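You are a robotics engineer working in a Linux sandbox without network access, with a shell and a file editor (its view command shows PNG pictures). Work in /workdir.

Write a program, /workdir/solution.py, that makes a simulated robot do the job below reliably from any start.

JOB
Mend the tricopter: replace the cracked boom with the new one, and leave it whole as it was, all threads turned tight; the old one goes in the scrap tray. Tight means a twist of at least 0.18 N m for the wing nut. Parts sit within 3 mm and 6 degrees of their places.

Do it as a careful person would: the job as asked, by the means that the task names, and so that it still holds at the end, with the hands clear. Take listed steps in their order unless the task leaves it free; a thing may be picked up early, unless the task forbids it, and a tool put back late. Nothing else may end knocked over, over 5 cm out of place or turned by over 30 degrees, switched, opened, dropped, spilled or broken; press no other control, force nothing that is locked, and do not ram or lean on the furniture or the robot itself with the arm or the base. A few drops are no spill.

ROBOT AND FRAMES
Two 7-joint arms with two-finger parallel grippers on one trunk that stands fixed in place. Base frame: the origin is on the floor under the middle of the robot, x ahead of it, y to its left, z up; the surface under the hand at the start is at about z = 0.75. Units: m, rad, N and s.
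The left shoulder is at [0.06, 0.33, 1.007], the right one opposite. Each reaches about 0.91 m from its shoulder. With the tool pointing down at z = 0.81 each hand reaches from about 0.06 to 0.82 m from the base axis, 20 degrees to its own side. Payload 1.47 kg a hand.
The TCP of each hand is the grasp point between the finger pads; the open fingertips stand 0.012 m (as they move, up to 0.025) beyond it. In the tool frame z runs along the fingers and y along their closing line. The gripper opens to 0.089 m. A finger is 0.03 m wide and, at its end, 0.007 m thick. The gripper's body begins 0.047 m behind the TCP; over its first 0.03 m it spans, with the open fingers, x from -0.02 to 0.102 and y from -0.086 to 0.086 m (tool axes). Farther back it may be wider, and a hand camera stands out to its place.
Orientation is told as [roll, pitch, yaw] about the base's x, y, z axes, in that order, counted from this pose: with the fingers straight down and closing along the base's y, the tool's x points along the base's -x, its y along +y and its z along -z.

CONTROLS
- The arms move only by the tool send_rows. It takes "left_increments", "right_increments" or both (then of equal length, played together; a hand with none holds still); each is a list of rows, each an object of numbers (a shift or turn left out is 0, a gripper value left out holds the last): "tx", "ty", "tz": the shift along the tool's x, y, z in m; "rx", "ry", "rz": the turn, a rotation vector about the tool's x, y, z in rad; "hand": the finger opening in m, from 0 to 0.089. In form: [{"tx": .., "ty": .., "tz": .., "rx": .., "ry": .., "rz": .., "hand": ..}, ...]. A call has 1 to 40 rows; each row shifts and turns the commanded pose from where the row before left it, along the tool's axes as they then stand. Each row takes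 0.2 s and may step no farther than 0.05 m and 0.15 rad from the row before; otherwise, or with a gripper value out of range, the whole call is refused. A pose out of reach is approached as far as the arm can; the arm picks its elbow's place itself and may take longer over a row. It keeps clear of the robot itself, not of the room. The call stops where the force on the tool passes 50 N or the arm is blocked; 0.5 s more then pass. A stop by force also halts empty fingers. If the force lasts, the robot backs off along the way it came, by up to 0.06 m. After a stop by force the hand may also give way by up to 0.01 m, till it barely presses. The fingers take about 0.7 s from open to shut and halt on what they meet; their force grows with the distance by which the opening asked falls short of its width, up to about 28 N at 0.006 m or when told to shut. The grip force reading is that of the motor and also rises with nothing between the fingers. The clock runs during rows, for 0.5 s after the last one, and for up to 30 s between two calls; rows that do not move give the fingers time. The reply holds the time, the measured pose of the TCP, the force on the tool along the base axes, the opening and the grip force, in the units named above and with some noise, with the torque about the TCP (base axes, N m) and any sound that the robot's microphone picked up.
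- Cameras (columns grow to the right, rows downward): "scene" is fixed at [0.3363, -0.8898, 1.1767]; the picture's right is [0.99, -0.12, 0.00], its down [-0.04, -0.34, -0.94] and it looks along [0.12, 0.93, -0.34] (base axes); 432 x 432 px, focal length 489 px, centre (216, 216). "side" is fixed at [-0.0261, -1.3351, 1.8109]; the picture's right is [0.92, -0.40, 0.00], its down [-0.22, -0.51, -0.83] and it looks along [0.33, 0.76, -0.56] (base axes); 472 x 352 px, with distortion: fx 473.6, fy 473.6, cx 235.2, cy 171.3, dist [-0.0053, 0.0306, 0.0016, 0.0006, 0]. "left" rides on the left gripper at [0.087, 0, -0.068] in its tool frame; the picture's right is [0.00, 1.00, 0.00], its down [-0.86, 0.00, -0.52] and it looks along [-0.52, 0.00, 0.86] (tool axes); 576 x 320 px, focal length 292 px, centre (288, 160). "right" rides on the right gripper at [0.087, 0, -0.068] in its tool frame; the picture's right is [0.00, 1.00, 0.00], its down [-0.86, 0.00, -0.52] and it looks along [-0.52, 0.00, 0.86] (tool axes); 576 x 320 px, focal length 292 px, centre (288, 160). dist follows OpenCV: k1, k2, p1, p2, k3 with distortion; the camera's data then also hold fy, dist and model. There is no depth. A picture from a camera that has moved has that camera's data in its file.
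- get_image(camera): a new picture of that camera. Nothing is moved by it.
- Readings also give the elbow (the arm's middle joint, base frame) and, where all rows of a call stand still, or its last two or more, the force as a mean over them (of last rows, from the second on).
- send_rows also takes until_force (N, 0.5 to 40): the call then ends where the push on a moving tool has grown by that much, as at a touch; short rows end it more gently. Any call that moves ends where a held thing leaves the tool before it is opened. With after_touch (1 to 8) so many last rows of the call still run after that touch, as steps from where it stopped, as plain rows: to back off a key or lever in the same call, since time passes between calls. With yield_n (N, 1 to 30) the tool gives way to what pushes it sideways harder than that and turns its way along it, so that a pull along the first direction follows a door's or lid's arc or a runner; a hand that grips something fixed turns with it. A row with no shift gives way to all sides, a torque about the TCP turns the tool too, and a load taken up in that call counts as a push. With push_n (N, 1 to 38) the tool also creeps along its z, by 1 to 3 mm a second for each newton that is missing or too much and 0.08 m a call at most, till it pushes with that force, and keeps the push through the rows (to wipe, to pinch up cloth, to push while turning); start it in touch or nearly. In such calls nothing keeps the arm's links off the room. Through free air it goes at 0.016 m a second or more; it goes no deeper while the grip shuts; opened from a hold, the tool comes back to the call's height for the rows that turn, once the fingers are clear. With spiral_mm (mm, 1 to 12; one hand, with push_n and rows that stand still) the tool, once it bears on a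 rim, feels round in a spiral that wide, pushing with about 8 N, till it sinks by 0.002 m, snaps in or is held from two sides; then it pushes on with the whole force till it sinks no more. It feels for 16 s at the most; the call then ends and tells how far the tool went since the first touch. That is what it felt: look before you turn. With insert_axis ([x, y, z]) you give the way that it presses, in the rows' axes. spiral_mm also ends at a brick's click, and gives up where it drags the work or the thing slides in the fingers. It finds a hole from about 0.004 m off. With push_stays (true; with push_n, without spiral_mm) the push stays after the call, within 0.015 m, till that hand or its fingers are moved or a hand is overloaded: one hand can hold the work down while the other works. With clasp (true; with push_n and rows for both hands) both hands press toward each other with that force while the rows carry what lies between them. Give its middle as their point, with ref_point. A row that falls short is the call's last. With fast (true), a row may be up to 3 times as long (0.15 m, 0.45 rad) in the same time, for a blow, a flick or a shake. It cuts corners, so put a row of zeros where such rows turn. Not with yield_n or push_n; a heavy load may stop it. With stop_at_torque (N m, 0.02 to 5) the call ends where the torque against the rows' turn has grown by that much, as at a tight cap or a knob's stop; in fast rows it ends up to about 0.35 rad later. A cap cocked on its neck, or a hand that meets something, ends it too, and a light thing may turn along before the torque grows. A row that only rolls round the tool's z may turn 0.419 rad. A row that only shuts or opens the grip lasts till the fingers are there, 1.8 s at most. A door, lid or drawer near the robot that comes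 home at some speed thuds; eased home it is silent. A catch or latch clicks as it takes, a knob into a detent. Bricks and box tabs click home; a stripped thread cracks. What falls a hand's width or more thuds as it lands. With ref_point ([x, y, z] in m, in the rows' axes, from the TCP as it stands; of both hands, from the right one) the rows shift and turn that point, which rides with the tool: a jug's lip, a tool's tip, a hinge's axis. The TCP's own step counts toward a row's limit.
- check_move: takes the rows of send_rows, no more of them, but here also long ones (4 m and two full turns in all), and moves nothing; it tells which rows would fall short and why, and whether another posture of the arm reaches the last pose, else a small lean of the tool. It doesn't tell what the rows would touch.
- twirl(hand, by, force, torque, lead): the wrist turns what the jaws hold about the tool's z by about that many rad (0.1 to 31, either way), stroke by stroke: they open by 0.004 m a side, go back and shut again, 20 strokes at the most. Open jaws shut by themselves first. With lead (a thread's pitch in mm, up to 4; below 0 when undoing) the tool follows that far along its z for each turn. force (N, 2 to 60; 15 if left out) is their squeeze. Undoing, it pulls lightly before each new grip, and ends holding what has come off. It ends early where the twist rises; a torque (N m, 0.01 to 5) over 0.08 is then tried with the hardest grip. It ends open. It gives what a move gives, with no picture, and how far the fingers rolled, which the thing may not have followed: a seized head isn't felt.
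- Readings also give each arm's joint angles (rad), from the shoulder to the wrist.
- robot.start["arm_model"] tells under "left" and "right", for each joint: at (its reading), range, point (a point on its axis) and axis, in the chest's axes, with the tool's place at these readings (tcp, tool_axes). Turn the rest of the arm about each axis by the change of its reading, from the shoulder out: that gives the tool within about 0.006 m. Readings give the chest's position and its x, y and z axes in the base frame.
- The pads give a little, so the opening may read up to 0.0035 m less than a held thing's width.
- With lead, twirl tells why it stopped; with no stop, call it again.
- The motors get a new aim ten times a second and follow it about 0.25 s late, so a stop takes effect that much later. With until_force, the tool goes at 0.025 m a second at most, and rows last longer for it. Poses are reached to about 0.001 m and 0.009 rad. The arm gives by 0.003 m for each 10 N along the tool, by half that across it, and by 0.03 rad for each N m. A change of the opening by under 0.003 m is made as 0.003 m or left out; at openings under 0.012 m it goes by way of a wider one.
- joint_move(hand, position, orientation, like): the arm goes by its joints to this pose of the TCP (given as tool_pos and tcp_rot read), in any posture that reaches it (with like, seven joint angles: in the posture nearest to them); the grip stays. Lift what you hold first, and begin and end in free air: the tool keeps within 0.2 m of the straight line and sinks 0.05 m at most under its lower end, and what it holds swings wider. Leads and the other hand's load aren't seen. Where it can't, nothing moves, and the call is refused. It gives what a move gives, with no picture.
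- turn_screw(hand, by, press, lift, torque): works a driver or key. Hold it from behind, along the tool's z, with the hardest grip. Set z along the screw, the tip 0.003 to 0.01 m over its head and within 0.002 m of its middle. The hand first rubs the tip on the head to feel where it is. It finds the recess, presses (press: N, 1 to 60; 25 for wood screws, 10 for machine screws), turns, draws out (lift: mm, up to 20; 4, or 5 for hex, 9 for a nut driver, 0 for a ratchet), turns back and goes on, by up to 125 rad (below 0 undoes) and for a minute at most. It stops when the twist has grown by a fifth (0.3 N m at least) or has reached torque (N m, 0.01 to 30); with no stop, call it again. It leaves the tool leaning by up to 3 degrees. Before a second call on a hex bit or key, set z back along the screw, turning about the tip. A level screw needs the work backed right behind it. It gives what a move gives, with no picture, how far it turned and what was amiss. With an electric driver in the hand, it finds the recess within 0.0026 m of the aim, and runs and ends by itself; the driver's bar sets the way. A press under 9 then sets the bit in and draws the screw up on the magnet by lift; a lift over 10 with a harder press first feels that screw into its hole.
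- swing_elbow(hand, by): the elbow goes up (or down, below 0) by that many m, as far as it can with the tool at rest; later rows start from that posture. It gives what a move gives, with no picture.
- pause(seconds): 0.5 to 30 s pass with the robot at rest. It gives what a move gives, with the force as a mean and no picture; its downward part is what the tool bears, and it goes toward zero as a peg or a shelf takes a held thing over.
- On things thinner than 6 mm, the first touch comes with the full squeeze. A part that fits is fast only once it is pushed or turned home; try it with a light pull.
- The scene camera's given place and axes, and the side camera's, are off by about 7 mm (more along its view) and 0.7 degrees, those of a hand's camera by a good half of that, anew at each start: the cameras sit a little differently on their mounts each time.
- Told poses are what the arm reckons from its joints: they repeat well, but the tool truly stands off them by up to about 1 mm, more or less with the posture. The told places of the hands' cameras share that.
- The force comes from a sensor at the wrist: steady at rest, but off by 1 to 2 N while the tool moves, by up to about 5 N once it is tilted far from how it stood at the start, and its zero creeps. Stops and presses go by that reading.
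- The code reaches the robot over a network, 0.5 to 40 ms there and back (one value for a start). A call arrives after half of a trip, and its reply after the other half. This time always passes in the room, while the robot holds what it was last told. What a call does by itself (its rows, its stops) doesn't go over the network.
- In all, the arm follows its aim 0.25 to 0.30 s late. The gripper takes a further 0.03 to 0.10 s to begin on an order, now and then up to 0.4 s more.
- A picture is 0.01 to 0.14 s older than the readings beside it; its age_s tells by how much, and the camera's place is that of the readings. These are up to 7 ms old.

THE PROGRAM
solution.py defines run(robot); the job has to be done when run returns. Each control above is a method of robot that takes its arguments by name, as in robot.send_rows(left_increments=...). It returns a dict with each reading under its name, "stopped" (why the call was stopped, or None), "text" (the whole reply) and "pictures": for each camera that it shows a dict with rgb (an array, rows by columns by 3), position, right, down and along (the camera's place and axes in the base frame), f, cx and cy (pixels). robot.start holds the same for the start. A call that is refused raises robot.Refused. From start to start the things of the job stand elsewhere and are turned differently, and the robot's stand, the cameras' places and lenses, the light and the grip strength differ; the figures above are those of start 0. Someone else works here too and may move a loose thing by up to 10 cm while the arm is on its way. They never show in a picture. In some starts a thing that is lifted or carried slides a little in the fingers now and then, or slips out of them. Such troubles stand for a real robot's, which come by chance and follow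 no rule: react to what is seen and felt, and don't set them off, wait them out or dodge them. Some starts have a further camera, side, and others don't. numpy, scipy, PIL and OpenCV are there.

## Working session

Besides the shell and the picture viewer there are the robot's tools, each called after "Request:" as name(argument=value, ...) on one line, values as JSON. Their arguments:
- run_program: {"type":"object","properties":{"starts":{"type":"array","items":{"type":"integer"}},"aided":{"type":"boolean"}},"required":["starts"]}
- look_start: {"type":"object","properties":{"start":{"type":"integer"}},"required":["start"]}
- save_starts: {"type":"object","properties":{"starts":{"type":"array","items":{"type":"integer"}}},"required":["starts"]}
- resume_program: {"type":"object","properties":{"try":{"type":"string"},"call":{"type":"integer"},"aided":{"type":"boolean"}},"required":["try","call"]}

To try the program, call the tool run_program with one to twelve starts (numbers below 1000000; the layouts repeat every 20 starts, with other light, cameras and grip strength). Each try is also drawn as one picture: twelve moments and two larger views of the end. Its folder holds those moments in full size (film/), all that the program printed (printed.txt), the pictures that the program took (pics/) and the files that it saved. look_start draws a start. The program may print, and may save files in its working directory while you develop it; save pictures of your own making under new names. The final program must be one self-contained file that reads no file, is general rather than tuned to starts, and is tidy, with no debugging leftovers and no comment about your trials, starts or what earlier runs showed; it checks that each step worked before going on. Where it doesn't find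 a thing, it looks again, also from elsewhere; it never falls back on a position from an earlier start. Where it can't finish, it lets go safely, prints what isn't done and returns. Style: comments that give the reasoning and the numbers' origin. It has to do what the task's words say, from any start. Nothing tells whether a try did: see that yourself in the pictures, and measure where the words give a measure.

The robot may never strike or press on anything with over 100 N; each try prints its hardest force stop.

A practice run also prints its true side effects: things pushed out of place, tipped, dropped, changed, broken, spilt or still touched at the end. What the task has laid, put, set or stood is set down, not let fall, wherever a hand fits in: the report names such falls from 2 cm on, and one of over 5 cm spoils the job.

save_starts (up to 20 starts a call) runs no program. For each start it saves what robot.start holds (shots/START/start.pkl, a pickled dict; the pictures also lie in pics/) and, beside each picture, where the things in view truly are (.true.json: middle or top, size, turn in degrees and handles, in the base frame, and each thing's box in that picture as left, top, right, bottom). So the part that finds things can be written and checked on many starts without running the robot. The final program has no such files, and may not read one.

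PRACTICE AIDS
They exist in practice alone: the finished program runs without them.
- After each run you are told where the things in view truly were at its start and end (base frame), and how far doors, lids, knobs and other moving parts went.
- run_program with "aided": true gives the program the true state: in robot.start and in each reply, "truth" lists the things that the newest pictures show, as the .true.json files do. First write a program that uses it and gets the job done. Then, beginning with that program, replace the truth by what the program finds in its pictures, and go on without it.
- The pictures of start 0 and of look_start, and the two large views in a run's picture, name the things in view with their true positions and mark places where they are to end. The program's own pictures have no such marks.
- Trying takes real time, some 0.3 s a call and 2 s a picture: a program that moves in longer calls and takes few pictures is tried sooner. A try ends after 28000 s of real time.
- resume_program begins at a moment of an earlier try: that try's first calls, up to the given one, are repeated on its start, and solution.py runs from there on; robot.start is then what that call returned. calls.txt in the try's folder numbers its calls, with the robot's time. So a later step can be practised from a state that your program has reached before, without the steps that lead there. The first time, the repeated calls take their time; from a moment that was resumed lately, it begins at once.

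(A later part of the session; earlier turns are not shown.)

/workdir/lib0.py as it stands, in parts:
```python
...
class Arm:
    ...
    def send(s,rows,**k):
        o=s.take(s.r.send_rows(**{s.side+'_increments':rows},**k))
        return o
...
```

Request:
run_program(starts=[0], aided=true)

```text
start 0: the program ran to its end; ended at 148 s after 152 calls; force stops 0; side effects: tri boom3 is still touched; picture: runs/004_start0/film.png
truly, at the start (base frame, m): tricopter hub middle [0.412, -0.032, 0.769], turned -110.0 degrees; boom middle [0.51, -0.319, 0.774], turned 38.0 degrees; boom middle [0.515, -0.068, 0.774], turned -20.0 degrees; boom middle [0.425, 0.036, 0.774], turned 100.0 degrees; clamp disc middle [0.44, -0.042, 0.774], turned -110.0 degrees; wing nut middle [0.44, -0.042, 0.791], turned -110.0 degrees; cracked boom middle [0.379, -0.093, 0.774], turned -140.0 degrees; tri scrap top [0.623, 0.141, 0.754], turned 94.0 degrees; scrap tray middle [0.623, 0.141, 0.765], turned 94.0 degrees; leaflet middle [0.85, 0.128, 0.883], turned -81.0 degrees
truly, at the end (base frame, m): tricopter hub middle [0.412, -0.032, 0.769], turned -109.0 degrees; boom middle [0.51, -0.319, 0.774], turned 38.0 degrees; boom middle [0.515, -0.068, 0.774], turned -19.0 degrees; boom middle [0.426, 0.037, 0.774], turned 100.0 degrees; clamp disc middle [0.44, -0.042, 0.774], turned -109.0 degrees; wing nut middle [0.439, -0.042, 0.796], turned -110.0 degrees; cracked boom middle [0.379, -0.094, 0.774], turned -139.0 degrees; tri scrap top [0.623, 0.141, 0.754], turned 94.0 degrees; scrap tray middle [0.623, 0.141, 0.765], turned 94.0 degrees; leaflet middle [0.85, 0.128, 0.883], turned -81.0 degrees
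.1 p=[ 0.4403 -0.0417  0.822 ] rpy=[-0.002  0.    -1.92 ] F=[ 0.3  0.1 -0.2] T=[-0.03  0.04  0.  ] gap=0.0041 gf=25.9 stop=None
grip right t=135.3 p=[ 0.4403 -0.0417  0.8221] rpy=[-0.002  0.    -1.92 ] F=[ 0.  -0.3  0. ] T=[0.03 0.01 0.  ] gap=0.0448 gf=0.1 stop=None
return right t=137.5 p=[ 0.4403 -0.0417  0.822 ] rpy=[-0.005 -0.002  1.222] F=[-0.1 -0.1  0.2] T=[ 0.02 -0.01 -0.01] gap=0.0448 gf=0.2 stop=None
     tricopter hub [0.412, -0.032, 0.769] -108.0 0 [0.75, 0.788] | clamp disc [0.44, -0.042, 0.774] -109.0 0 [0.768, 0.78] | wing nut [0.44, -0.041, 0.795] 70.0 0 [0.784, 0.806]
go right t=138.2 p=[ 0.4392 -0.0418  0.8208] rpy=[0.004 0.    1.22 ] F=[ 0.2 -0.1 -0.2] T=[0.01 0.03 0.01] gap=0.0448 gf=0.1 stop=None
grip right t=139.4 p=[ 0.4394 -0.042   0.8208] rpy=[0.005 0.    1.22 ] F=[ 0.2 -0.3  0. ] T=[0.02 0.07 0.  ] gap=0.0041 gf=25.7 stop=None
turn right t=141.6 p=[ 0.4394 -0.0421  0.8213] rpy=[-2.000e-03 -1.000e-03 -1.918e+00] F=[0.1 0.2 0.4] T=[-0.03  0.01 -0.02] gap=0.0041 gf=25.8 stop=None
     tricopter hub [0.412, -0.032, 0.769] -109.0 0 [0.75, 0.788] | clamp disc [0.439, -0.042, 0.774] -109.0 0 [0.768, 0.78] | wing nut [0.439, -0.042, 0.796] -110.0 0 [0.785, 0.806]
pull right t=142.7 p=[ 0.4395 -0.0423  0.8214] rpy=[-2.000e-03 -1.000e-03 -1.918e+00] F=[ 0.5  0.4 -2.4] T=[-0.03 -0.02 -0.01] gap=0.0041 gf=25.9 stop=None
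[0.67, 0.3, -2.16]
     tricopter hub [0.412, -0.033, 0.769] -109.0 0 [0.75, 0.789] | clamp disc [0.439, -0.042, 0.774] -109.0 0 [0.768, 0.78] | wing nut [0.439, -0.042, 0.796] -110.0 0 [0.785, 0.807]
back right t=143.5 p=[ 0.4396 -0.0423  0.8213] rpy=[-2.000e-03 -1.000e-03 -1.918e+00] F=[0.5 0.2 0.2] T=[-0.06  0.04  0.01] gap=0.0041 gf=25.4 stop=None
grip right t=144.6 p=[ 0.4398 -0.042   0.8217] rpy=[-2.000e-03 -1.000e-03 -1.918e+00] F=[0.3 0.  0. ] T=[0.   0.04 0.01] gap=0.0448 gf=0.1 stop=None
return right t=146.8 p=[ 0.4399 -0.0423  0.8222] rpy=[ 0.002 -0.002  1.216] F=[ 0.3 -0.2  0. ] T=[0.01 0.05 0.02] gap=0.0448 gf=0.1 stop=None
     tricopter hub [0.412, -0.032, 0.769] -109.0 0 [0.75, 0.788] | clamp disc [0.44, -0.042, 0.774] -109.0 0 [0.768, 0.78] | wing nut [0.439, -0.042, 0.796] -110.0 0 [0.785, 0.806]
go right t=147.5 p=[ 0.4397 -0.0422  0.8212] rpy=[0.    0.007 1.229] F=[ 0.  -0.1  0.1] T=[ 0.02 -0.01  0.  ] gap=0.0448 gf=0.0 stop=None
     tricopter hub [0.412, -0.032, 0.769] -109.0 0 [0.75, 0.788] | clamp disc [0.44, -0.042, 0.774] -109.0 0 [0.768, 0.78] | wing nut [0.439, -0.042, 0.796] -110.0 0 [0.785, 0.806]
```

```bash
cd /workdir; cut -c1-220 runs/004_start0/printed.txt | sed 's/tricopter //; s/ stop=None//' | head -120
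```

```text
go right t=1.2 p=[ 0.4201 -0.2498  0.9992] rpy=[0.002 0.    0.   ] F=[0.1 0.  0.2] T=[-0.01  0.04 -0.01] gap=0.0888 gf=0.1
go left t=4.1 p=[0.4201 0.2001 0.9497] rpy=[ 0.003 -0.002  1.606] F=[0.1 0.  0. ] T=[ 0.01  0.02 -0.01] gap=0.0888 gf=0.0
go left t=7.0 p=[0.4202 0.2004 0.9498] rpy=[ 0.000e+00  2.000e-03 -3.086e+00] F=[ 0.1  0.  -0.2] T=[0.   0.01 0.  ] gap=0.0888 gf=0.0
go left t=10.2 p=[0.4204 0.2004 0.9493] rpy=[ 0.002  0.    -1.398] F=[0.2 0.4 0. ] T=[-0.04  0.03 -0.01] gap=0.0888 gf=0.2
[0.567, -0.276, -0.208, 2.374, -0.066, 1.04, 2.143]
go left t=11.5 p=[0.4156 0.0956 0.8558] rpy=[-0.005 -0.499 -1.391] F=[0.  0.9 0.3] T=[-0.1  -0.02 -0.01] gap=0.05 gf=0.1
     hub [0.412, -0.032, 0.769] -110.0 0 [0.75, 0.788] | clamp disc [0.44, -0.042, 0.774] -110.0 0 [0.768, 0.78] | wing nut [0.44, -0.042, 0.791] -110.0 0 [0.78, 0.801]
go left t=14.5 p=[0.4152 0.0961 0.7938] rpy=[ 0.002 -0.501 -1.4  ] F=[-0.1  0.7  0.3] T=[-0.09 -0.01  0.01] gap=0.05 gf=0.0
     hub [0.412, -0.032, 0.769] -110.0 0 [0.75, 0.788] | clamp disc [0.44, -0.042, 0.774] -110.0 0 [0.768, 0.78] | wing nut [0.44, -0.042, 0.791] -110.0 0 [0.78, 0.801]
grip left t=15.4 p=[0.4156 0.0964 0.7947] rpy=[ 0.002 -0.501 -1.4  ] F=[-1.   0.9  2.9] T=[-0.05  0.01  0.  ] gap=0.028 gf=28.1
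     hub [0.412, -0.032, 0.769] -110.0 0 [0.75, 0.788] | clamp disc [0.44, -0.042, 0.774] -110.0 0 [0.768, 0.78] | wing nut [0.44, -0.042, 0.791] -110.0 0 [0.78, 0.801]
     hub [0.412, -0.032, 0.769] -110.0 0 [0.75, 0.788] | clamp disc [0.44, -0.042, 0.774] -110.0 0 [0.768, 0.78] | wing nut [0.44, -0.042, 0.791] -110.0 0 [0.78, 0.801]
go right t=19.0 p=[ 0.4401 -0.1001  0.9505] rpy=[-2.000e-03 -7.000e-03 -2.005e+00] F=[0.2 0.  0.1] T=[-0.01  0.04  0.  ] gap=0.0888 gf=0.0
go right t=22.5 p=[ 0.4406 -0.0599  0.8993] rpy=[-0.008  0.003  2.288] F=[ 0.2  0.  -0.1] T=[-0.01  0.03  0.01] gap=0.0448 gf=0.0
[1.093, 0.072, -0.482, 2.173, 0.04, 0.895, 1.442]
go right t=24.6 p=[ 0.44   -0.0418  0.8489] rpy=[-0.002  0.002  1.215] F=[0.3 0.1 0.1] T=[-0.01  0.04  0.01] gap=0.0448 gf=0.1
[1.138, 0.209, -0.501, 2.176, 0.138, 0.785, 2.475]
zero right t=25.4 p=[ 0.4397 -0.042   0.8488] rpy=[-0.002  0.002  1.218] F=[0.  0.  0.2] T=[-0.01  0.01  0.02] gap=0.0448 gf=0.0
zero right t=26.1 p=[ 0.4398 -0.042   0.8489] rpy=[-0.002  0.002  1.218] F=[0.1 0.2 0.1] T=[-0.05  0.02  0.  ] gap=0.0448 gf=0.0
zero right t=26.8 p=[ 0.4398 -0.042   0.8489] rpy=[-0.002  0.002  1.218] F=[0.1 0.3 0.2] T=[-0.05  0.02  0.  ] gap=0.0448 gf=0.0
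tx right t=27.6 p=[ 0.4398 -0.042   0.8489] rpy=[-0.002  0.002  1.218] F=[ 0.1 -0.2  0. ] T=[0.03 0.02 0.01] gap=0.0448 gf=0.1
tx right t=28.3 p=[ 0.4385 -0.0429  0.8491] rpy=[-0.002  0.002  1.218] F=[ 0.1  0.1 -0.1] T=[-0.03  0.03  0.  ] gap=0.0448 gf=0.1
tx right t=29.0 p=[ 0.4386 -0.0428  0.8492] rpy=[-0.002  0.002  1.218] F=[ 0.   0.  -0.1] T=[-0.02  0.    0.  ] gap=0.0448 gf=0.0
tx right t=29.8 p=[ 0.4386 -0.0429  0.8492] rpy=[-0.002  0.002  1.218] F=[ 0.1 -0.2  0.1] T=[ 0.02  0.02 -0.01] gap=0.0448 gf=0.0
tx right t=30.5 p=[ 0.4386 -0.0429  0.8492] rpy=[-0.002  0.002  1.218] F=[0.1 0.  0. ] T=[-0.01  0.03  0.  ] gap=0.0448 gf=0.1
-tx right t=31.2 p=[ 0.4386 -0.0429  0.8492] rpy=[-0.002  0.002  1.218] F=[0.1 0.  0. ] T=[-0.01  0.02  0.  ] gap=0.0448 gf=0.0
-tx right t=32.0 p=[ 0.4386 -0.0429  0.8492] rpy=[-0.002  0.002  1.218] F=[ 0.1 -0.1  0.2] T=[0.01 0.01 0.  ] gap=0.0448 gf=0.0
-tx right t=32.7 p=[ 0.4386 -0.0429  0.8492] rpy=[-0.002  0.002  1.218] F=[0.4 0.1 0.3] T=[-0.02  0.06  0.  ] gap=0.0448 gf=0.0
-tx right t=33.4 p=[ 0.4386 -0.0429  0.8492] rpy=[-0.002  0.002  1.218] F=[ 0.1 -0.2  0.2] T=[ 0.02  0.02 -0.01] gap=0.0448 gf=0.0
-tx right t=34.2 p=[ 0.44   -0.0419  0.8492] rpy=[-0.002  0.002  1.218] F=[ 0.2 -0.1  0. ] T=[ 0.    0.03 -0.01] gap=0.0448 gf=0.0
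ty right t=34.9 p=[ 0.439  -0.0418  0.8491] rpy=[-0.002  0.002  1.218] F=[ 0.3  0.  -0.1] T=[0.   0.06 0.01] gap=0.0448 gf=0.0
ty right t=35.6 p=[ 0.4391 -0.0417  0.8491] rpy=[-0.002  0.002  1.218] F=[0.1 0.  0. ] T=[-0.01  0.02  0.  ] gap=0.0448 gf=0.0
ty right t=36.4 p=[ 0.4391 -0.0418  0.8491] rpy=[-0.002  0.002  1.218] F=[ 0.2  0.  -0.1] T=[-0.01  0.04  0.  ] gap=0.0448 gf=0.1
ty right t=37.1 p=[ 0.4391 -0.0417  0.8491] rpy=[-0.002  0.002  1.218] F=[ 0.1  0.  -0.1] T=[-0.02  0.02  0.01] gap=0.0448 gf=0.2
-ty right t=37.8 p=[ 0.4391 -0.0418  0.8491] rpy=[-0.002  0.002  1.218] F=[0.3 0.1 0. ] T=[-0.03  0.05  0.01] gap=0.0448 gf=0.1
-ty right t=38.6 p=[ 0.4391 -0.0417  0.8491] rpy=[-0.002  0.002  1.218] F=[0.2 0.  0.2] T=[-0.02  0.03  0.  ] gap=0.0448 gf=0.0
-ty right t=39.3 p=[ 0.4391 -0.0418  0.8491] rpy=[-0.002  0.002  1.218] F=[ 0.  -0.2  0. ] T=[0.02 0.   0.  ] gap=0.0448 gf=0.0
-ty right t=40.0 p=[ 0.4391 -0.0417  0.8491] rpy=[-0.002  0.002  1.218] F=[ 0.2  0.  -0.2] T=[-0.02  0.04  0.  ] gap=0.0448 gf=0.0
go right t=40.8 p=[ 0.4403 -0.0422  0.8502] rpy=[0.007 0.005 1.227] F=[ 0.4 -0.3 -0.1] T=[0.04 0.06 0.01] gap=0.0448 gf=0.0
go right t=41.5 p=[ 0.4404 -0.0423  0.8503] rpy=[ 0.    -0.007  1.218] F=[-0.1 -0.1 -0.3] T=[ 0.   -0.01 -0.01] gap=0.0452 gf=0.1
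go right t=42.2 p=[ 0.4393 -0.0422  0.8505] rpy=[-1.000e-03  2.000e-03  1.218e+00] F=[-0.1  0.  -0.2] T=[ 0.   -0.01  0.01] gap=0.0448 gf=0.0
go right t=43.0 p=[ 0.4407 -0.0417  0.8493] rpy=[-1.000e-03  2.000e-03  1.227e+00] F=[ 0.3 -0.1  0.1] T=[0.01 0.04 0.02] gap=0.0448 gf=0.1
go right t=44.8 p=[ 0.4397 -0.0425  0.8166] rpy=[-0.002  0.004  1.22 ] F=[ 0.2 -0.1  0.1] T=[0.01 0.03 0.  ] gap=0.0448 gf=0.0
     hub [0.412, -0.032, 0.769] -110.0 0 [0.75, 0.788] | clamp disc [0.44, -0.042, 0.774] -110.0 0 [0.768, 0.78] | wing nut [0.44, -0.042, 0.791] -110.0 0 [0.78, 0.801]
     hub [0.412, -0.032, 0.769] -110.0 0 [0.75, 0.788] | clamp disc [0.44, -0.042, 0.774] -110.0 0 [0.768, 0.78] | wing nut [0.44, -0.042, 0.791] -110.0 0 [0.78, 0.801]
grip right t=45.9 p=[ 0.4398 -0.0425  0.8169] rpy=[ 0.    -0.003  1.22 ] F=[-0.4 -2.3  0.8] T=[-0.07  0.06  0.05] gap=0.0041 gf=26.2
rz right t=46.7 p=[ 0.4401 -0.0424  0.8169] rpy=[ 0.    -0.003  1.257] F=[ 0.  -2.5  0.6] T=[ 0.    0.01 -0.09] gap=0.0041 gf=26.1
L [-0.3, 0.6, 3.9] [-0.04, 0.02, 0.05]
rz right t=47.4 p=[ 0.4401 -0.0423  0.8169] rpy=[ 0.    -0.004  1.297] F=[ 0.2 -1.   0.3] T=[ 0.04  0.03 -0.09] gap=0.0041 gf=26.4
L [-0.4, 0.8, 4.0] [-0.06, 0.01, 0.05]
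rz right t=48.1 p=[ 0.4401 -0.0423  0.8169] rpy=[ 0.    -0.003  1.339] F=[ 0.5 -0.5 -0.1] T=[ 0.03  0.05 -0.07] gap=0.0041 gf=25.6
L [-0.4, 0.6, 3.9] [-0.04, 0.01, 0.04]
rz right t=48.9 p=[ 0.4401 -0.0423  0.8169] rpy=[ 0.    -0.003  1.377] F=[ 0.4 -0.2  0.1] T=[-0.01  0.04 -0.08] gap=0.0041 gf=26.1
L [-0.3, 0.7, 3.8] [-0.04, 0.01, 0.02]
rz right t=49.6 p=[ 0.4401 -0.0423  0.8169] rpy=[-0.    -0.003  1.417] F=[ 0.5 -0.8  0.2] T=[ 0.08  0.04 -0.08] gap=0.0041 gf=26.0
L [-0.5, 0.7, 3.9] [-0.06, -0.01, 0.04]
rz right t=50.3 p=[ 0.4402 -0.0423  0.8169] rpy=[ 0.    -0.004  1.457] F=[0.5 0.  0. ] T=[-0.02  0.06 -0.07] gap=0.0041 gf=25.4
L [-0.3, 0.7, 3.8] [-0.05, 0.01, 0.03]
rz right t=51.1 p=[ 0.4402 -0.0423  0.8169] rpy=[ 0.    -0.003  1.499] F=[0.1 0.  0.1] T=[-0.02 -0.01 -0.06] gap=0.0041 gf=26.0
L [-0.3, 0.5, 3.9] [-0.04, 0.01, 0.03]
rz right t=51.8 p=[ 0.4402 -0.0423  0.8169] rpy=[ 0.    -0.004  1.538] F=[0.7 0.1 0.1] T=[-0.03  0.08 -0.05] gap=0.0041 gf=26.5
L [-0.3, 0.7, 3.8] [-0.06, 0.0, 0.03]
     hub [0.413, -0.032, 0.769] -109.0 0 [0.75, 0.788] | clamp disc [0.44, -0.042, 0.774] -110.0 0 [0.768, 0.78] | wing nut [0.44, -0.042, 0.791] -92.0 0 [0.78, 0.801]
turn right t=54.7 p=[ 0.4394 -0.0421  0.8176] rpy=[-0.002  0.002 -1.92 ] F=[ 0.4 -0.1 -0.1] T=[-0.09 -0.02  0.02] gap=0.0041 gf=25.9
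     hub [0.412, -0.032, 0.769] -110.0 0 [0.75, 0.789] | clamp disc [0.44, -0.042, 0.774] -110.0 1 [0.768, 0.781] | wing nut [0.439, -0.042, 0.791] 70.0 0 [0.78, 0.802]
pull right t=55.8 p=[ 0.4394 -0.042   0.8181] rpy=[-0.002  0.003 -1.922] F=[ 0.1  0.2 -2.4] T=[-0.04 -0.02  0.  ] gap=0.0041 gf=26.3
[0.32, 0.38, -1.94]
     hub [0.412, -0.032, 0.77] -110.0 0 [0.75, 0.79] | clamp disc [0.44, -0.042, 0.775] -110.0 1 [0.768, 0.782] | wing nut [0.439, -0.042, 0.792] 70.0 0 [0.781, 0.803]
back right t=56.6 p=[ 0.4395 -0.0421  0.818 ] rpy=[-0.002  0.003 -1.922] F=[ 0.3  0.  -1.3] T=[-0.05  0.04  0.  ] gap=0.0041 gf=25.9
grip right t=57.7 p=[ 0.4397 -0.0419  0.8185] rpy=[-0.002  0.003 -1.922] F=[0.2 0.1 0. ] T=[-0.02  0.04  0.  ] gap=0.0448 gf=0.0
return right t=60.6 p=[ 0.4396 -0.0419  0.8176] rpy=[-0.004  0.     1.224] F=[ 0.3 -0.3  0.2] T=[0.03 0.05 0.  ] gap=0.0448 gf=0.0
     hub [0.412, -0.032, 0.769] -110.0 0 [0.75, 0.788] | clamp disc [0.44, -0.042, 0.774] -110.0 0 [0.768, 0.78] | wing nut [0.44, -0.042, 0.791] 70.0 0 [0.78, 0.802]
go right t=61.4 p=[ 0.4406 -0.0423  0.8173] rpy=[0.005 0.003 1.223] F=[ 0.  -0.2  0.2] T=[0.   0.01 0.  ] gap=0.0448 gf=0.0
grip right t=62.5 p=[ 0.4405 -0.042   0.8175] rpy=[ 0.007 -0.005  1.224] F=[-0.2  1.4  0.9] T=[-0.07  0.04  0.  ] gap=0.0041 gf=25.6
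turn right t=64.7 p=[ 0.4401 -0.0425  0.8182] rpy=[-5.00e-03 -1.00e-03 -1.92e+00] F=[ 0.5 -0.3  0.2] T=[-0.19  0.04 -0.03] gap=0.0041 gf=26.0
     hub [0.412, -0.032, 0.769] -108.0 0 [0.75, 0.789] | clamp disc [0.44, -0.042, 0.774] -109.0 0 [0.768, 0.78] | wing nut [0.44, -0.041, 0.792] -110.0 0 [0.781, 0.803]
pull right t=65.9 p=[ 0.4399 -0.0427  0.8184] rpy=[-0.005  0.    -1.92 ] F=[ 0.9  0.  -2.1] T=[-0.1   0.01 -0.01] gap=0.0041 gf=25.8
[0.99, 0.03, -1.69]
     hub [0.412, -0.032, 0.769] -108.0 0 [0.75, 0.789] | clamp disc [0.44, -0.042, 0.774] -109.0 1 [0.768, 0.781] | wing nut [0.44, -0.042, 0.792] -110.0 0 [0.781, 0.803]
back right t=66.6 p=[ 0.4401 -0.0424  0.8182] rpy=[-0.005 -0.003 -1.922] F=[ 0.3 -1.7  0.4] T=[-0.18  0.05 -0.02] gap=0.0041 gf=25.8
grip right t=67.8 p=[ 0.4401 -0.0425  0.8183] rpy=[-5.00e-03 -1.00e-03 -1.92e+00] F=[0.2 0.  0. ] T=[-0.01  0.04  0.01] gap=0.0448 gf=0.0
return right t=69.9 p=[ 0.4402 -0.0423  0.8179] rpy=[ 0.002 -0.007  1.218] F=[ 0.4 -0.2  0. ] T=[0.03 0.07 0.  ] gap=0.0448 gf=0.0
     hub [0.413, -0.032, 0.769] -109.0 0 [0.75, 0.788] | clamp disc [0.44, -0.042, 0.774] -110.0 0 [0.768, 0.78] | wing nut [0.44, -0.041, 0.792] -110.0 0 [0.781, 0.802]
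go right t=70.6 p=[ 0.44   -0.0422  0.818 ] rpy=[-0.002  0.002  1.222] F=[0.2 0.1 0.1] T=[-0.02  0.02  0.  ] gap=0.0448 gf=0.0
grip right t=71.8 p=[ 0.44   -0.0422  0.818 ] rpy=[-0.002  0.002  1.222] F=[ 0.3  0.1 -0.1] T=[-0.02  0.02  0.  ] gap=0.0041 gf=25.6
turn right t=73.9 p=[ 0.44   -0.042   0.8186] rpy=[-0.002 -0.004 -1.92 ] F=[ 0.7 -0.3  0.1] T=[ 0.02 -0.04  0.02] gap=0.0041 gf=25.6
     hub [0.412, -0.033, 0.769] -109.0 0 [0.75, 0.789] | clamp disc [0.44, -0.042, 0.774] -110.0 0 [0.768, 0.78] | wing nut [0.44, -0.042, 0.792] 70.0 0 [0.781, 0.803]
pull right t=75.8 p=[ 0.4398 -0.0419  0.8192] rpy=[-0.    -0.005 -1.92 ] F=[ 0.3  0.4 -1.8] T=[ 0.   -0.05 -0.01] gap=0.0041 gf=25.7
[0.32, 0.2, -0.7]
     hub [0.412, -0.033, 0.77] -109.0 0 [0.75, 0.79] | clamp disc [0.44, -0.042, 0.775] -110.0 1 [0.768, 0.782] | wing nut [0.44, -0.042, 0.793] 70.0 0 [0.782, 0.804]
back right t=76.6 p=[ 0.4398 -0.0419  0.8192] rpy=[ 0.    -0.004 -1.92 ] F=[ 0.   0.2 -1.2] T=[-0.02 -0.03  0.  ] gap=0.0041 gf=25.7
grip right t=77.7 p=[ 0.4399 -0.0419  0.8194] rpy=[-0.    -0.005 -1.92 ] F=[ 0.2 -0.1 -0.1] T=[0.01 0.03 0.  ] gap=0.0448 gf=0.1
return right t=80.6 p=[ 0.4398 -0.0419  0.8188] rpy=[0.002 0.003 1.223] F=[ 0.1  0.1 -0.4] T=[-0.03  0.03 -0.01] gap=0.0448 gf=0.1
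     hub [0.412, -0.032, 0.769] -109.0 0 [0.75, 0.788] | clamp disc [0.44, -0.042, 0.774] -110.0 1 [0.768, 0.781] | wing nut [0.44, -0.042, 0.792] 70.0 0 [0.781, 0.803]
go right t=81.4 p=[ 0.4398 -0.0419  0.8188] rpy=[0.002 0.003 1.223] F=[0.1 0.1 0.1] T=[-0.03  0.03  0.  ] gap=0.0448 gf=0.0
grip right t=82.5 p=[ 0.4398 -0.042   0.8188] rpy=[0.002 0.003 1.223] F=[0.1 0.  0.4] T=[-0.01 -0.02 -0.02] gap=0.0041 gf=26.0
turn right t=84.6 p=[ 0.4398 -0.0418  0.8193] rpy=[ 0.004  0.002 -1.917] F=[ 0.3 -0.3  0.1] T=[ 0.02  0.02 -0.01] gap=0.0041 gf=25.6
     hub [0.412, -0.032, 0.769] -109.0 0 [0.75, 0.788] | clamp disc [0.44, -0.042, 0.774] -110.0 0 [0.768, 0.78] | wing nut [0.44, -0.042, 0.793] -110.0 0 [0.782, 0.803]
pull right t=85.8 p=[ 0.4397 -0.042   0.8195] rpy=[ 0.004  0.002 -1.92 ] F=[ 0.5  0.2 -2.3] T=[-0.02 -0.01 -0.02] gap=0.0041 gf=26.3
[0.67, 0.11, -2.0]
     hub [0.412, -0.032, 0.769] -109.0 0 [0.75, 0.789] | clamp disc [0.44, -0.042, 0.774] -110.0 0 [0.768, 0.78] | wing nut [0.44, -0.042, 0.793] -110.0 0 [0.782, 0.804]
back right t=86.5 p=[ 0.4399 -0.042   0.8193] rpy=[ 0.004  0.002 -1.92 ] F=[ 0.2 -0.4 -0.2] T=[-0.02  0.1  -0.01] gap=0.0041 gf=26.0
grip right t=87.7 p=[ 0.4399 -0.042   0.8194] rpy=[ 0.004  0.002 -1.92 ] F=[ 0.4 -0.1  0. ] T=[ 0.01  0.06 -0.01] gap=0.0448 gf=0.1
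return right t=89.9 p=[ 0.4405 -0.0424  0.8187] rpy=[-0.002  0.005  1.22 ] F=[0.5 0.3 0.6] T=[-0.04  0.04  0.  ] gap=0.0448 gf=0.1
     hub [0.412, -0.032, 0.769] -109.0 0 [0.75, 0.788] | clamp disc [0.44, -0.042, 0.774] -110.0 0 [0.768, 0.78] | wing nut [0.44, -0.042, 0.793] -110.0 0 [0.782, 0.803]
go right t=90.6 p=[ 0.4401 -0.0414  0.819 ] rpy=[0.    0.002 1.22 ] F=[0.1 0.3 0.1] T=[-0.06  0.02  0.01] gap=0.0448 gf=0.1
grip right t=91.8 p=[ 0.4402 -0.0412  0.8196] rpy=[ 0.    -0.004  1.22 ] F=[ 0.7 -0.7  1. ] T=[0.04 0.03 0.  ] gap=0.0041 gf=26.2
turn right t=93.9 p=[ 0.4399 -0.0423  0.8205] rpy=[-0.003 -0.003 -1.916] F=[ 0.5 -2.5  0.4] T=[-0.25  0.03 -0.02] gap=0.0041 gf=25.3
     hub [0.412, -0.032, 0.769] -109.0 0 [0.75, 0.788] | clamp disc [0.44, -0.042, 0.774] -110.0 0 [0.768, 0.78] | wing nut [0.44, -0.041, 0.793] 70.0 0 [0.782, 0.804]
pull right t=95.0 p=[ 0.4398 -0.0423  0.8205] rpy=[-0.003 -0.002 -1.92 ] F=[ 0.9 -2.3 -1.9] T=[-0.24  0.05  0.01] gap=0.0041 gf=25.5
[0.93, -2.37, -1.58]
     hub [0.412, -0.032, 0.769] -109.0 0 [0.75, 0.788] | clamp disc [0.44, -0.042, 0.774] -110.0 0 [0.768, 0.78] | wing nut [0.44, -0.041, 0.793] 70.0 0 [0.782, 0.804]
back right t=95.8 p=[ 0.4398 -0.0422  0.8205] rpy=[-0.003 -0.004 -1.92 ] F=[ 0.  -3.1  0.8] T=[-0.31  0.08  0.01] gap=0.0041 gf=25.7
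grip right t=96.9 p=[ 0.4397 -0.0412  0.8202] rpy=[-0.006  0.007 -1.92 ] F=[ 0.1 -0.1  0.1] T=[0.01 0.01 0.01] gap=0.0448 gf=0.0
return right t=99.2 p=[ 0.44   -0.0415  0.8199] rpy=[ 0.    -0.007  1.222] F=[ 0.4  0.3 -0.2] T=[-0.04  0.04 -0.02] gap=0.0448 gf=0.0
     hub [0.412, -0.032, 0.769] -109.0 0 [0.75, 0.788] | clamp disc [0.44, -0.042, 0.774] -110.0 0 [0.768, 0.78] | wing nut [0.44, -0.041, 0.793] 70.0 0 [0.782, 0.804]
go right t=100.0 p=[ 0.4398 -0.0424  0.819 ] rpy=[-0.002  0.003  1.223] F=[0.2 0.  0.1] T=[-0.01  0.04  0.  ] gap=0.0448 gf=0.0
grip right t=101.1 p=[ 0.4398 -0.0424  0.819 ] rpy=[-0.002  0.003  1.223] F=[ 0.4  0.  -0.1] T=[-0.02  0.04  0.01] gap=0.0041 gf=26.6
turn right t=104.0 p=[ 0.4397 -0.0419  0.8195] rpy=[ 0.     0.    -1.916] F=[0.5 0.7 0. ] T=[ 0.01 -0.01  0.  ] gap=0.0041 gf=25.2
     hub [0.412, -0.033, 0.769] -109.0 0 [0.75, 0.789] | clamp disc [0.439, -0.042, 0.774] -110.0 0 [0.768, 0.78] | wing nut [0.439, -0.042, 0.794] -110.0 0 [0.783, 0.805]
```

```bash
cd /workdir; cat > e4.py <<'E'
def run(robot):
    R=Arm(robot,'right')
    c=R.p.copy(); Rc=R.R.copy()
    def step(d,rv=(0,0,0),tag='',**k):
        nonlocal c,Rc
        t=Rc.T@np.array(d,float)
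        o=R.send([dict(tx=t[0],ty=t[1],tz=t[2],rx=rv[0],ry=rv[1],rz=rv[2])],**k)
        c=c+d; Rc=Rc@Rot.from_rotvec(rv).as_matrix()
        print(tag,'t',o['time'],'cmd',np.round((c-c0)*1e3,2),'err',np.round((R.p-c)*1e3,2),'rerr',np.round(Rot.from_matrix(Rc.T@R.R).as_rotvec()*1e3,1))
    c0=c.copy()
    for i in range(6): step([0.02,0.01,-0.02],tag='big')
    for i in range(14): step([0.0003,0,0],tag='x')
    for i in range(10): step([-0.0003,0,0],tag='-x')
    for i in range(10): step([0,0,-0.0003],tag='z')
    for i in range(6): step([0,0.002,0],tag='y2')
    for i in range(6): step([0,0.002,0],tag='y2uf',until_force=5)
    for i in range(8): step([0,0,0],(0.003,0,0),tag='rx')
    for i in range(4): step([0,0,-0.005],tag='z5')
    for i in range(4): step([0,0,0.005],tag='z5uf',until_force=5)
    o=robot.check_move(right_increments=[dict(tx=-0.5)]); print(o)
    o=robot.check_move(right_increments=[dict(tx=-0.05)]); print(o)
    o=robot.check_move(right_increments=[dict(rz=-3.0)]); print(o)
E
cat lib0.py e4.py > solution.py
```

```text
(no output)
```

Request:
run_program(starts=[0], aided=true)

```text
start 0: the program ran to its end; ended at 51 s after 71 calls; force stops 0; side effects: none; picture: runs/005_start0/film.png
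truly, at the start (base frame, m): tricopter hub middle [0.412, -0.032, 0.769], turned -110.0 degrees; boom middle [0.51, -0.319, 0.774], turned 38.0 degrees; boom middle [0.515, -0.068, 0.774], turned -20.0 degrees; boom middle [0.425, 0.036, 0.774], turned 100.0 degrees; clamp disc middle [0.44, -0.042, 0.774], turned -110.0 degrees; wing nut middle [0.44, -0.042, 0.791], turned -110.0 degrees; cracked boom middle [0.379, -0.093, 0.774], turned -140.0 degrees; tri scrap top [0.623, 0.141, 0.754], turned 94.0 degrees; scrap tray middle [0.623, 0.141, 0.765], turned 94.0 degrees; leaflet middle [0.85, 0.128, 0.883], turned -81.0 degrees
truly, at the end (base frame, m): tricopter hub middle [0.412, -0.032, 0.769], turned -110.0 degrees; boom middle [0.51, -0.319, 0.774], turned 38.0 degrees; boom middle [0.515, -0.068, 0.774], turned -20.0 degrees; boom middle [0.425, 0.036, 0.774], turned 100.0 degrees; clamp disc middle [0.44, -0.042, 0.774], turned -110.0 degrees; wing nut middle [0.44, -0.042, 0.791], turned -110.0 degrees; cracked boom middle [0.379, -0.093, 0.774], turned -140.0 degrees; tri scrap top [0.623, 0.141, 0.754], turned 94.0 degrees; scrap tray middle [0.623, 0.141, 0.765], turned 94.0 degrees; leaflet middle [0.85, 0.128, 0.883], turned -81.0 degrees
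0.774], 'size': [0.055, 0.055, 0.012], 'yaw': -110.0, 'tilt': 0, 'foot_top_z': [0.768, 0.78]}, {'name': 'wing nut', 'centre': [0.44, -0.042, 0.791], 'size': [0.035, 0.016, 0.022], 'yaw': -110.0, 'tilt': 0, 'foot_top_z': [0.78, 0.801]}, {'name': 'cracked boom', 'centre': [0.379, -0.093, 0.774], 'size': [0.135, 0.034, 0.048], 'yaw': -140.0, 'tilt': 0, 'foot_top_z': [0.75, 0.798]}, {'name': 'tri scrap', 'top': [0.623, 0.141, 0.754], 'size': [0.194, 0.094], 'yaw': 94.0}, {'name': 'scrap tray', 'centre': [0.623, 0.141, 0.765], 'size': [0.2, 0.1, 0.03], 'yaw': 94.0, 'tilt': 0, 'foot_top_z': [0.75, 0.78]}, {'name': 'leaflet', 'centre': [0.85, 0.128, 0.883], 'size': [0.42, 0.193, 0.265], 'yaw': -81.0, 'tilt': 0, 'foot_top_z': [0.75, 1.015]}], 'pictures': {}}
{'stopped': None, 'text': 'right hand would fall short: row 1 (row 1: joint 7 at its end (1 is at the shoulder); short by 0.0 m and 1.868 rad; another posture of the arm reaches the last pose)', 'right hand would fall short': 'row 1 (row 1: joint 7 at its end (1 is at the shoulder); short by 0.0 m and 1.868 rad; another posture of the arm reaches the last pose)', 'truth': [{'name': 'tricopter hub', 'centre': [0.412, -0.032, 0.769], 'size': [0.1, 0.145, 0.038], 'yaw': -110.0, 'tilt': 0, 'foot_top_z': [0.75, 0.788]}, {'name': 'boom', 'centre': [0.51, -0.319, 0.774], 'size': [0.135, 0.034, 0.048], 'yaw': 38.0, 'tilt': 0, 'foot_top_z': [0.749, 0.798]}, {'name': 'boom', 'centre': [0.515, -0.068, 0.774], 'size': [0.135, 0.034, 0.048], 'yaw': -20.0, 'tilt': 0, 'foot_top_z': [0.75, 0.798]}, {'name': 'boom', 'centre': [0.425, 0.036, 0.774], 'size': [0.135, 0.034, 0.048], 'yaw': 100.0, 'tilt': 0, 'foot_top_z': [0.75, 0.798]}, {'name': 'clamp disc', 'centre': [0.44, -0.042, 0.774], 'size': [0.055, 0.055, 0.012], 'yaw': -110.0, 'tilt':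 0, 'foot_top_z': [0.768, 0.78]}, {'name': 'wing nut', 'centre': [0.44, -0.042, 0.791], 'size': [0.035, 0.016, 0.022], 'yaw': -110.0, 'tilt': 0, 'foot_top_z': [0.78, 0.801]}, {'name': 'cracked boom', 'centre': [0.379, -0.093, 0.774], 'size': [0.135, 0.034, 0.048], 'yaw': -140.0, 'tilt': 0, 'foot_top_z': [0.75, 0.798]}, {'name': 'tri scrap', 'top': [0.623, 0.141, 0.754], 'size': [0.194, 0.094], 'yaw': 94.0}, {'name': 'scrap tray', 'centre': [0.623, 0.141, 0.765], 'size': [0.2, 0.1, 0.03], 'yaw': 94.0, 'tilt': 0, 'foot_top_z': [0.75, 0.78]}, {'name': 'leaflet', 'centre': [0.85, 0.128, 0.883], 'size': [0.42, 0.193, 0.265], 'yaw': -81.0, 'tilt': 0, 'foot_top_z': [0.75, 1.015]}], 'pictures': {}}
```

```bash
cd /workdir; cut -c1-600 runs/005_start0/printed.txt
```

```text
big t 0.8 cmd [ 20.  10. -20.] err [-0.2 -0.5 -0.3] rerr [-0.  2. -0.]
big t 1.6 cmd [ 40.  20. -40.] err [-0.3 -0.2 -0.5] rerr [0. 0. 0.]
big t 2.5 cmd [ 60.  30. -60.] err [ 0.2 -0.1 -0.4] rerr [0. 0. 0.]
big t 3.4 cmd [ 80.  40. -80.] err [ 0.4  0.4 -0.1] rerr [0. 0. 0.]
big t 4.5 cmd [ 100.   50. -100.] err [-0.1  0.5  0.5] rerr [-2.  0.  0.]
big t 5.2 cmd [ 120.   60. -120.] err [ 0.6 -0.   0.1] rerr [2. 2. 2.]
x t 6.0 cmd [ 120.3   60.  -120. ] err [-0.1  0.2 -0.2] rerr [0. 0. 0.]
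x t 6.7 cmd [ 120.6   60.  -120. ] err [-0.4  0.2 -0.2] rerr [0. 0. 0.]
x t 7.4 cmd [ 120.9   60.  -120. ] err [ 0.4 -0.2 -0.2] rerr [0. 0. 0.]
x t 8.2 cmd [ 121.2   60.  -120. ] err [ 0.1 -0.2 -0.2] rerr [0. 0. 0.]
x t 8.9 cmd [ 121.5   60.  -120. ] err [-0.2 -0.2 -0.2] rerr [0. 0. 0.]
x t 9.6 cmd [ 121.8   60.  -120. ] err [ 0.3 -0.3 -0.1] rerr [0. 0. 0.]
x t 10.3 cmd [ 122.1   60.  -120. ] err [ 0.  -0.2 -0.1] rerr [0. 0. 0.]
x t 11.1 cmd [ 122.4   60.  -120. ] err [-0.3 -0.2 -0.1] rerr [0. 0. 0.]
x t 11.8 cmd [ 122.7   60.  -120. ] err [ 0.4 -0.3 -0.2] rerr [0. 0. 0.]
x t 12.6 cmd [ 123.   60. -120.] err [ 0.  -0.3 -0.2] rerr [0. 0. 0.]
x t 13.3 cmd [ 123.3   60.  -120. ] err [-0.3 -0.3 -0.2] rerr [0. 0. 0.]
x t 14.0 cmd [ 123.6   60.  -120. ] err [-0.6 -0.3 -0.2] rerr [0. 0. 0.]
x t 14.8 cmd [ 123.9   60.  -120. ] err [ 0.2 -0.2  0. ] rerr [0. 0. 0.]
x t 15.5 cmd [ 124.2   60.  -120. ] err [-0.2 -0.3 -0.1] rerr [0. 0. 0.]
-x t 16.2 cmd [ 123.9   60.  -120. ] err [ 0.1 -0.2 -0.1] rerr [0. 0. 0.]
-x t 16.9 cmd [ 123.6   60.  -120. ] err [ 0.4 -0.3 -0.1] rerr [0. 0. 0.]
-x t 17.7 cmd [ 123.3   60.  -120. ] err [-0.2 -0.4 -0.2] rerr [0. 0. 0.]
-x t 18.4 cmd [ 123.   60. -120.] err [ 0.2 -0.3 -0.1] rerr [0. 0. 0.]
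-x t 19.1 cmd [ 122.7   60.  -120. ] err [ 0.4 -0.3 -0.1] rerr [0. 0. 0.]
-x t 19.9 cmd [ 122.4   60.  -120. ] err [ 0.7 -0.3 -0.1] rerr [0. 0. 0.]
-x t 20.6 cmd [ 122.1   60.  -120. ] err [ 0.1 -0.3 -0.1] rerr [0. 0. 0.]
-x t 21.3 cmd [ 121.8   60.  -120. ] err [ 0.4 -0.3  0. ] rerr [0. 0. 0.]
-x t 22.1 cmd [ 121.5   60.  -120. ] err [ 0.7 -0.3  0. ] rerr [0. 0. 0.]
-x t 22.8 cmd [ 121.2   60.  -120. ] err [ 0.  -0.2 -0.1] rerr [0. 0. 0.]
z t 23.5 cmd [ 121.2   60.  -120.3] err [ 0.  -0.2  0.2] rerr [0. 0. 0.]
z t 24.3 cmd [ 121.2   60.  -120.6] err [ 0.  -0.2  0.4] rerr [0. 0. 0.]
z t 25.0 cmd [ 121.2   60.  -120.9] err [-0.3 -0.2 -0.3] rerr [0. 0. 0.]
z t 25.7 cmd [ 121.2   60.  -121.2] err [-0.3 -0.2  0. ] rerr [0. 0. 0.]
z t 26.5 cmd [ 121.2   60.  -121.5] err [-0.3 -0.2  0.3] rerr [0. 0. 0.]
z t 27.2 cmd [ 121.2   60.  -121.8] err [-0.1 -0.  -0.4] rerr [0. 0. 0.]
z t 27.9 cmd [ 121.2   60.  -122.1] err [-0.1 -0.  -0.1] rerr [0. 0. 0.]
z t 28.7 cmd [ 121.2   60.  -122.4] err [-0.1 -0.   0.2] rerr [0. 0. 0.]
z t 29.6 cmd [ 121.2   60.  -122.7] err [ 0.1 -0.2 -0.3] rerr [0. 0. 0.]
z t 30.3 cmd [ 121.2   60.  -123. ] err [ 0.  -0.2 -0.1] rerr [0. 0. 0.]
y2 t 31.0 cmd [ 121.2   62.  -123. ] err [ 0.2 -0.3 -0.2] rerr [0. 0. 0.]
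y2 t 31.8 cmd [ 121.2   64.  -123. ] err [ 0.3 -0.2 -0.3] rerr [0. 0. 0.]
y2 t 32.5 cmd [ 121.2   66.  -123. ] err [-0.4 -0.1 -0.2] rerr [0. 0. 0.]
y2 t 33.2 cmd [ 121.2   68.  -123. ] err [-0.1 -0.1 -0.1] rerr [0. 0. 0.]
y2 t 34.0 cmd [ 121.2   70.  -123. ] err [ 0.3  0.3 -0.2] rerr [0. 0. 0.]
y2 t 34.7 cmd [ 121.2   72.  -123. ] err [ 0.7 -0.  -0.3] rerr [0. 0. 0.]
y2uf t 35.4 cmd [ 121.2   74.  -123. ] err [-0.3  0.4 -0.2] rerr [0. 0. 0.]
y2uf t 36.1 cmd [ 121.2   76.  -123. ] err [ 0.3  0.2 -0.3] rerr [0. 0. 0.]
y2uf t 36.9 cmd [ 121.2   78.  -123. ] err [ 0.3  0.5 -0.2] rerr [0. 0. 0.]
y2uf t 37.6 cmd [ 121.2   80.  -123. ] err [ 0.6 -0.4 -0.4] rerr [0. 0. 0.]
y2uf t 38.4 cmd [ 121.2   82.  -123. ] err [-0.2 -0.5 -0.5] rerr [0. 0. 0.]
y2uf t 39.1 cmd [ 121.2   84.  -123. ] err [ 0.1 -0.  -0.5] rerr [0. 0. 0.]
rx t 39.8 cmd [ 121.2   84.  -123. ] err [ 0.2  0.2 -0.4] rerr [-3.  0.  0.]
rx t 40.5 cmd [ 121.2   84.  -123. ] err [ 0.2  0.3 -0.2] rerr [1. 0. 0.]
rx t 41.3 cmd [ 121.2   84.  -123. ] err [ 0.2  0.2 -0.4] rerr [-1.  0.  0.]
rx t 42.0 cmd [ 121.2   84.  -123. ] err [ 0.2  0.2 -0.4] rerr [-4.  0.  0.]
rx t 42.8 cmd [ 121.2   84.  -123. ] err [ 0.1  0.2 -0.3] rerr [ 2.  2. -0.]
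rx t 43.5 cmd [ 121.2   84.  -123. ] err [ 0.3  0.3 -0.4] rerr [-1.  2. -0.]
rx t 44.2 cmd [ 121.2   84.  -123. ] err [ 0.2  0.3 -0.4] rerr [-4.  2. -0.]
rx t 45.0 cmd [ 121.2   84.  -123. ] err [ 0.1  0.2 -0.5] rerr [ 2.   3.  -0.1]
z5 t 45.7 cmd [ 121.2   84.  -128. ] err [ 0.4  0.3 -0.1] rerr [ 0.   2.  -0.1]
z5 t 46.4 cmd [ 121.2   84.  -133. ] err [ 0.1 -0.7 -0.4] rerr [ 2.   3.  -0.1]
z5 t 47.1 cmd [ 121.2   84.  -138. ] err [ 0.  -0.3 -0.4] rerr [ 2.   3.  -0.1]
z5 t 47.9 cmd [ 121.2   84.  -143. ] err [ 0.2 -0.2  0.3] rerr [ 2.   3.  -0.1]
z5uf t 48.6 cmd [ 121.2   84.  -138. ] err [ 0.1 -0.2 -0.2] rerr [ 2.   3.  -0.1]
z5uf t 49.3 cmd [ 121.2   84.  -133. ] err [-0.3 -0.1 -0. ] rerr [ 0.   3.  -0.1]
z5uf t 50.1 cmd [ 121.2   84.  -128. ] err [0.2 0.4 0.6] rerr [ 0.   2.  -0.1]
z5uf t 50.8 cmd [ 121.2   84.  -123. ] err [ 0.2  0.1 -0.3] rerr [ 0.   3.  -0.1]
{'stopped': None, 'text': 'right hand would fall short: row 1 (row 1: the arm is stretched; short by 0.333 m and 0.0 rad; no clear posture reaches the last pose from here)', 'right hand would fall short': 'row 1 (row 1: the arm is stretched; short by 0.333 m and 0.0 rad; no clear posture reaches the last pose from here)', 'truth': [{'name': 'tricopter hub', 'centre': [0.412, -0.032, 0.769], 'size': [0.1, 0.145, 0.038], 'yaw': -110.0, 'tilt': 0, 'foot_top_z': [0.75, 0.788]}, {'name': 'boom', 'centre': [0.51, -0.319, 0.774], 'size': [0.135, 0.034, 0.048], 'yaw': 38.0, 'tilt': 0, 'foot_top_z': [0
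{'stopped': None, 'text': 'every row is in reach', 'every row is in reach': '', 'truth': [{'name': 'tricopter hub', 'centre': [0.412, -0.032, 0.769], 'size': [0.1, 0.145, 0.038], 'yaw': -110.0, 'tilt': 0, 'foot_top_z': [0.75, 0.788]}, {'name': 'boom', 'centre': [0.51, -0.319, 0.774], 'size': [0.135, 0.034, 0.048], 'yaw': 38.0, 'tilt': 0, 'foot_top_z': [0.749, 0.798]}, {'name': 'boom', 'centre': [0.515, -0.068, 0.774], 'size': [0.135, 0.034, 0.048], 'yaw': -20.0, 'tilt': 0, 'foot_top_z': [0.75, 0.798]}, {'name': 'boom', 'centre': [0.425, 0.036, 0.774], 'size': [0.135, 0.034, 0.048], 'yaw': 100.
{'stopped': None, 'text': 'right hand would fall short: row 1 (row 1: joint 7 at its end (1 is at the shoulder); short by 0.0 m and 1.868 rad; another posture of the arm reaches the last pose)', 'right hand would fall short': 'row 1 (row 1: joint 7 at its end (1 is at the shoulder); short by 0.0 m and 1.868 rad; another posture of the arm reaches the last pose)', 'truth': [{'name': 'tricopter hub', 'centre': [0.412, -0.032, 0.769], 'size': [0.1, 0.145, 0.038], 'yaw': -110.0, 'tilt': 0, 'foot_top_z': [0.75, 0.788]}, {'name': 'boom', 'centre': [0.51, -0.319, 0.774], 'size': [0.135, 0.034, 0.048]
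```

```bash
cd /workdir; cat > lib0.py <<'E'
import numpy as np, math, pickle
from scipy.spatial.transform import Rotation as Rot
np.set_printoptions(suppress=True,linewidth=200)
R0=np.diag([-1.,1.,-1.])
def rot_of(rpy): return Rot.from_euler('xyz',rpy).as_matrix()@R0
def down(yaw): return rot_of([0,0,yaw])
def rpy_of(R): return Rot.from_matrix(R@R0).as_euler('xyz')
def U(a): return np.array([math.cos(a),math.sin(a),0])
def tip(gap):
    s=0.035465-(0.0889-gap)/2
    return 0.012+math.sqrt(0.055**2-s*s)-0.042039
class Arm:
    def __init__(s,robot,side):
        s.r=robot; s.side=side; s.take(robot.start); s.sync()
    def sync(s): s.c=s.p.copy(); s.Rc=s.R.copy()
    def take(s,o):
        s.o=o; s.p=np.array(o[s.side+'_tool_pos']); s.R=rot_of(o[s.side+'_tcp_rot'])
        s.F=np.array(o.get(s.side+'_mean force',o[s.side+'_wrist_force'])); s.T=np.array(o[s.side+'_wrist_torque']); s.gap=o[s.side+'_finger_gap']
        return o
    def rows(s,p,R=None,step=0.04,astep=0.14,hand=None):
        p0=s.c; Ra=s.Rc
        R=Ra if R is None else R
        d=np.array(p)-p0; rv=Rot.from_matrix(Ra.T@R).as_rotvec()
        n=max(1,int(math.ceil(max(np.linalg.norm(d)/step,np.linalg.norm(rv)/astep))))
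        out=[];Rc=Ra.copy(); dR=Rot.from_rotvec(rv/n).as_matrix()
        for i in range(n):
            t=Rc.T@d/n
            row=dict(tx=float(t[0]),ty=float(t[1]),tz=float(t[2]),rx=float(rv[0]/n),ry=float(rv[1]/n),rz=float(rv[2]/n))
            if hand is not None: row['hand']=float(hand)
            out.append(row); Rc=Rc@dR
        return out
    def send(s,rows,tag=None,**k):
        o=s.take(s.r.send_rows(**{s.side+'_increments':rows},**k))
        for r in rows:
            s.c=s.c+s.Rc@np.array([r.get(a,0) for a in ('tx','ty','tz')]); s.Rc=s.Rc@Rot.from_rotvec([r.get(a,0) for a in ('rx','ry','rz')]).as_matrix()
        if o['stopped'] or 'push_n' in k: s.sync()
        if tag: s.log(tag)
        return o
    def go(s,p,R=None,step=0.04,astep=0.14,hand=None,**k):
        rows=s.rows(p,R,step,astep,hand)
        for i in range(0,len(rows),40):
            o=s.send(rows[i:i+40],**k)
            if o['stopped']: break
        s.log('go')
        return o
    def fine(s,p,R=None):
        s.go(p,R)
        e=np.array(p)-s.p
        if np.abs(e).max()>0.0007:
            s.c=s.p.copy(); s.go(p,R)
    def grip(s,w,n=1):
        o=s.send([dict(hand=float(w))]*n); s.log('grip'); return o
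    def log(s,tag):
        print(f"{tag} {s.side[0]} t={s.o['time']} p={np.round(s.p,4)} rpy={np.round(rpy_of(s.R),3)} F={s.F} T={s.T} gap={s.gap}"+(f" STOP={s.o['stopped']}" if s.o['stopped'] else '')+''.join(' SOUND '+l for l in s.o['text'].split('\n') if 'sound' in l or 'heard' in l))
    def look_at(s,target,yaw,dist,elev):
        """camera looks at target from azimuth yaw (direction of view), elev rad below horizontal"""
        R=rot_of([0,elev-math.atan2(0.8559,0.5172),yaw])
        along=R@np.array([-0.5172,0,0.8559])
        c=np.array(target)-dist*along
        return c-R@np.array([0.087,0,-0.068]),R
def tr(o,names=('tricopter hub','wing nut','clamp disc')):
    print('    ',' | '.join(f"{t['name'][-4:]} {t['centre']} {t['yaw']} {t['tilt']} {t['foot_top_z']}" for t in o['truth'] if t['name'] in names))
def th(o,name): return [t for t in o['truth'] if t['name']==name]
E
cat > e5.py <<'E'
def run(robot):
    R=Arm(robot,'right'); L=Arm(robot,'left')
    def pic(c,*a):
        o=robot.get_image(camera=c); tr(o,*a); return o
    yaw=math.radians(-110-180)
    z=0.8215
    for k in range(10):
        R.go([0.4397,-0.042,z],down(yaw))
        R.grip(0.0)
        R.send([dict(rz=-math.pi/8,tz=-0.0005/8)]*8,'turn'); z+=0.0005
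        R.send([dict(tz=-0.002),{},{},{}],'pull')
        pic('right')
        if R.F[2]>-0.6: break
        R.send([dict(tz=0.002)],'back')
        R.grip(0.045)
        R.send([dict(rz=math.pi/8)]*8,'return')
    R.go(R.c+[0,0,0.02]); pic('right')
E
cat lib0.py e5.py > solution.py; tail -3 runs/004_start0/calls.txt
```

```text
150 146.8 s get_image
151 147.5 s send_rows
152 147.5 s get_image
```

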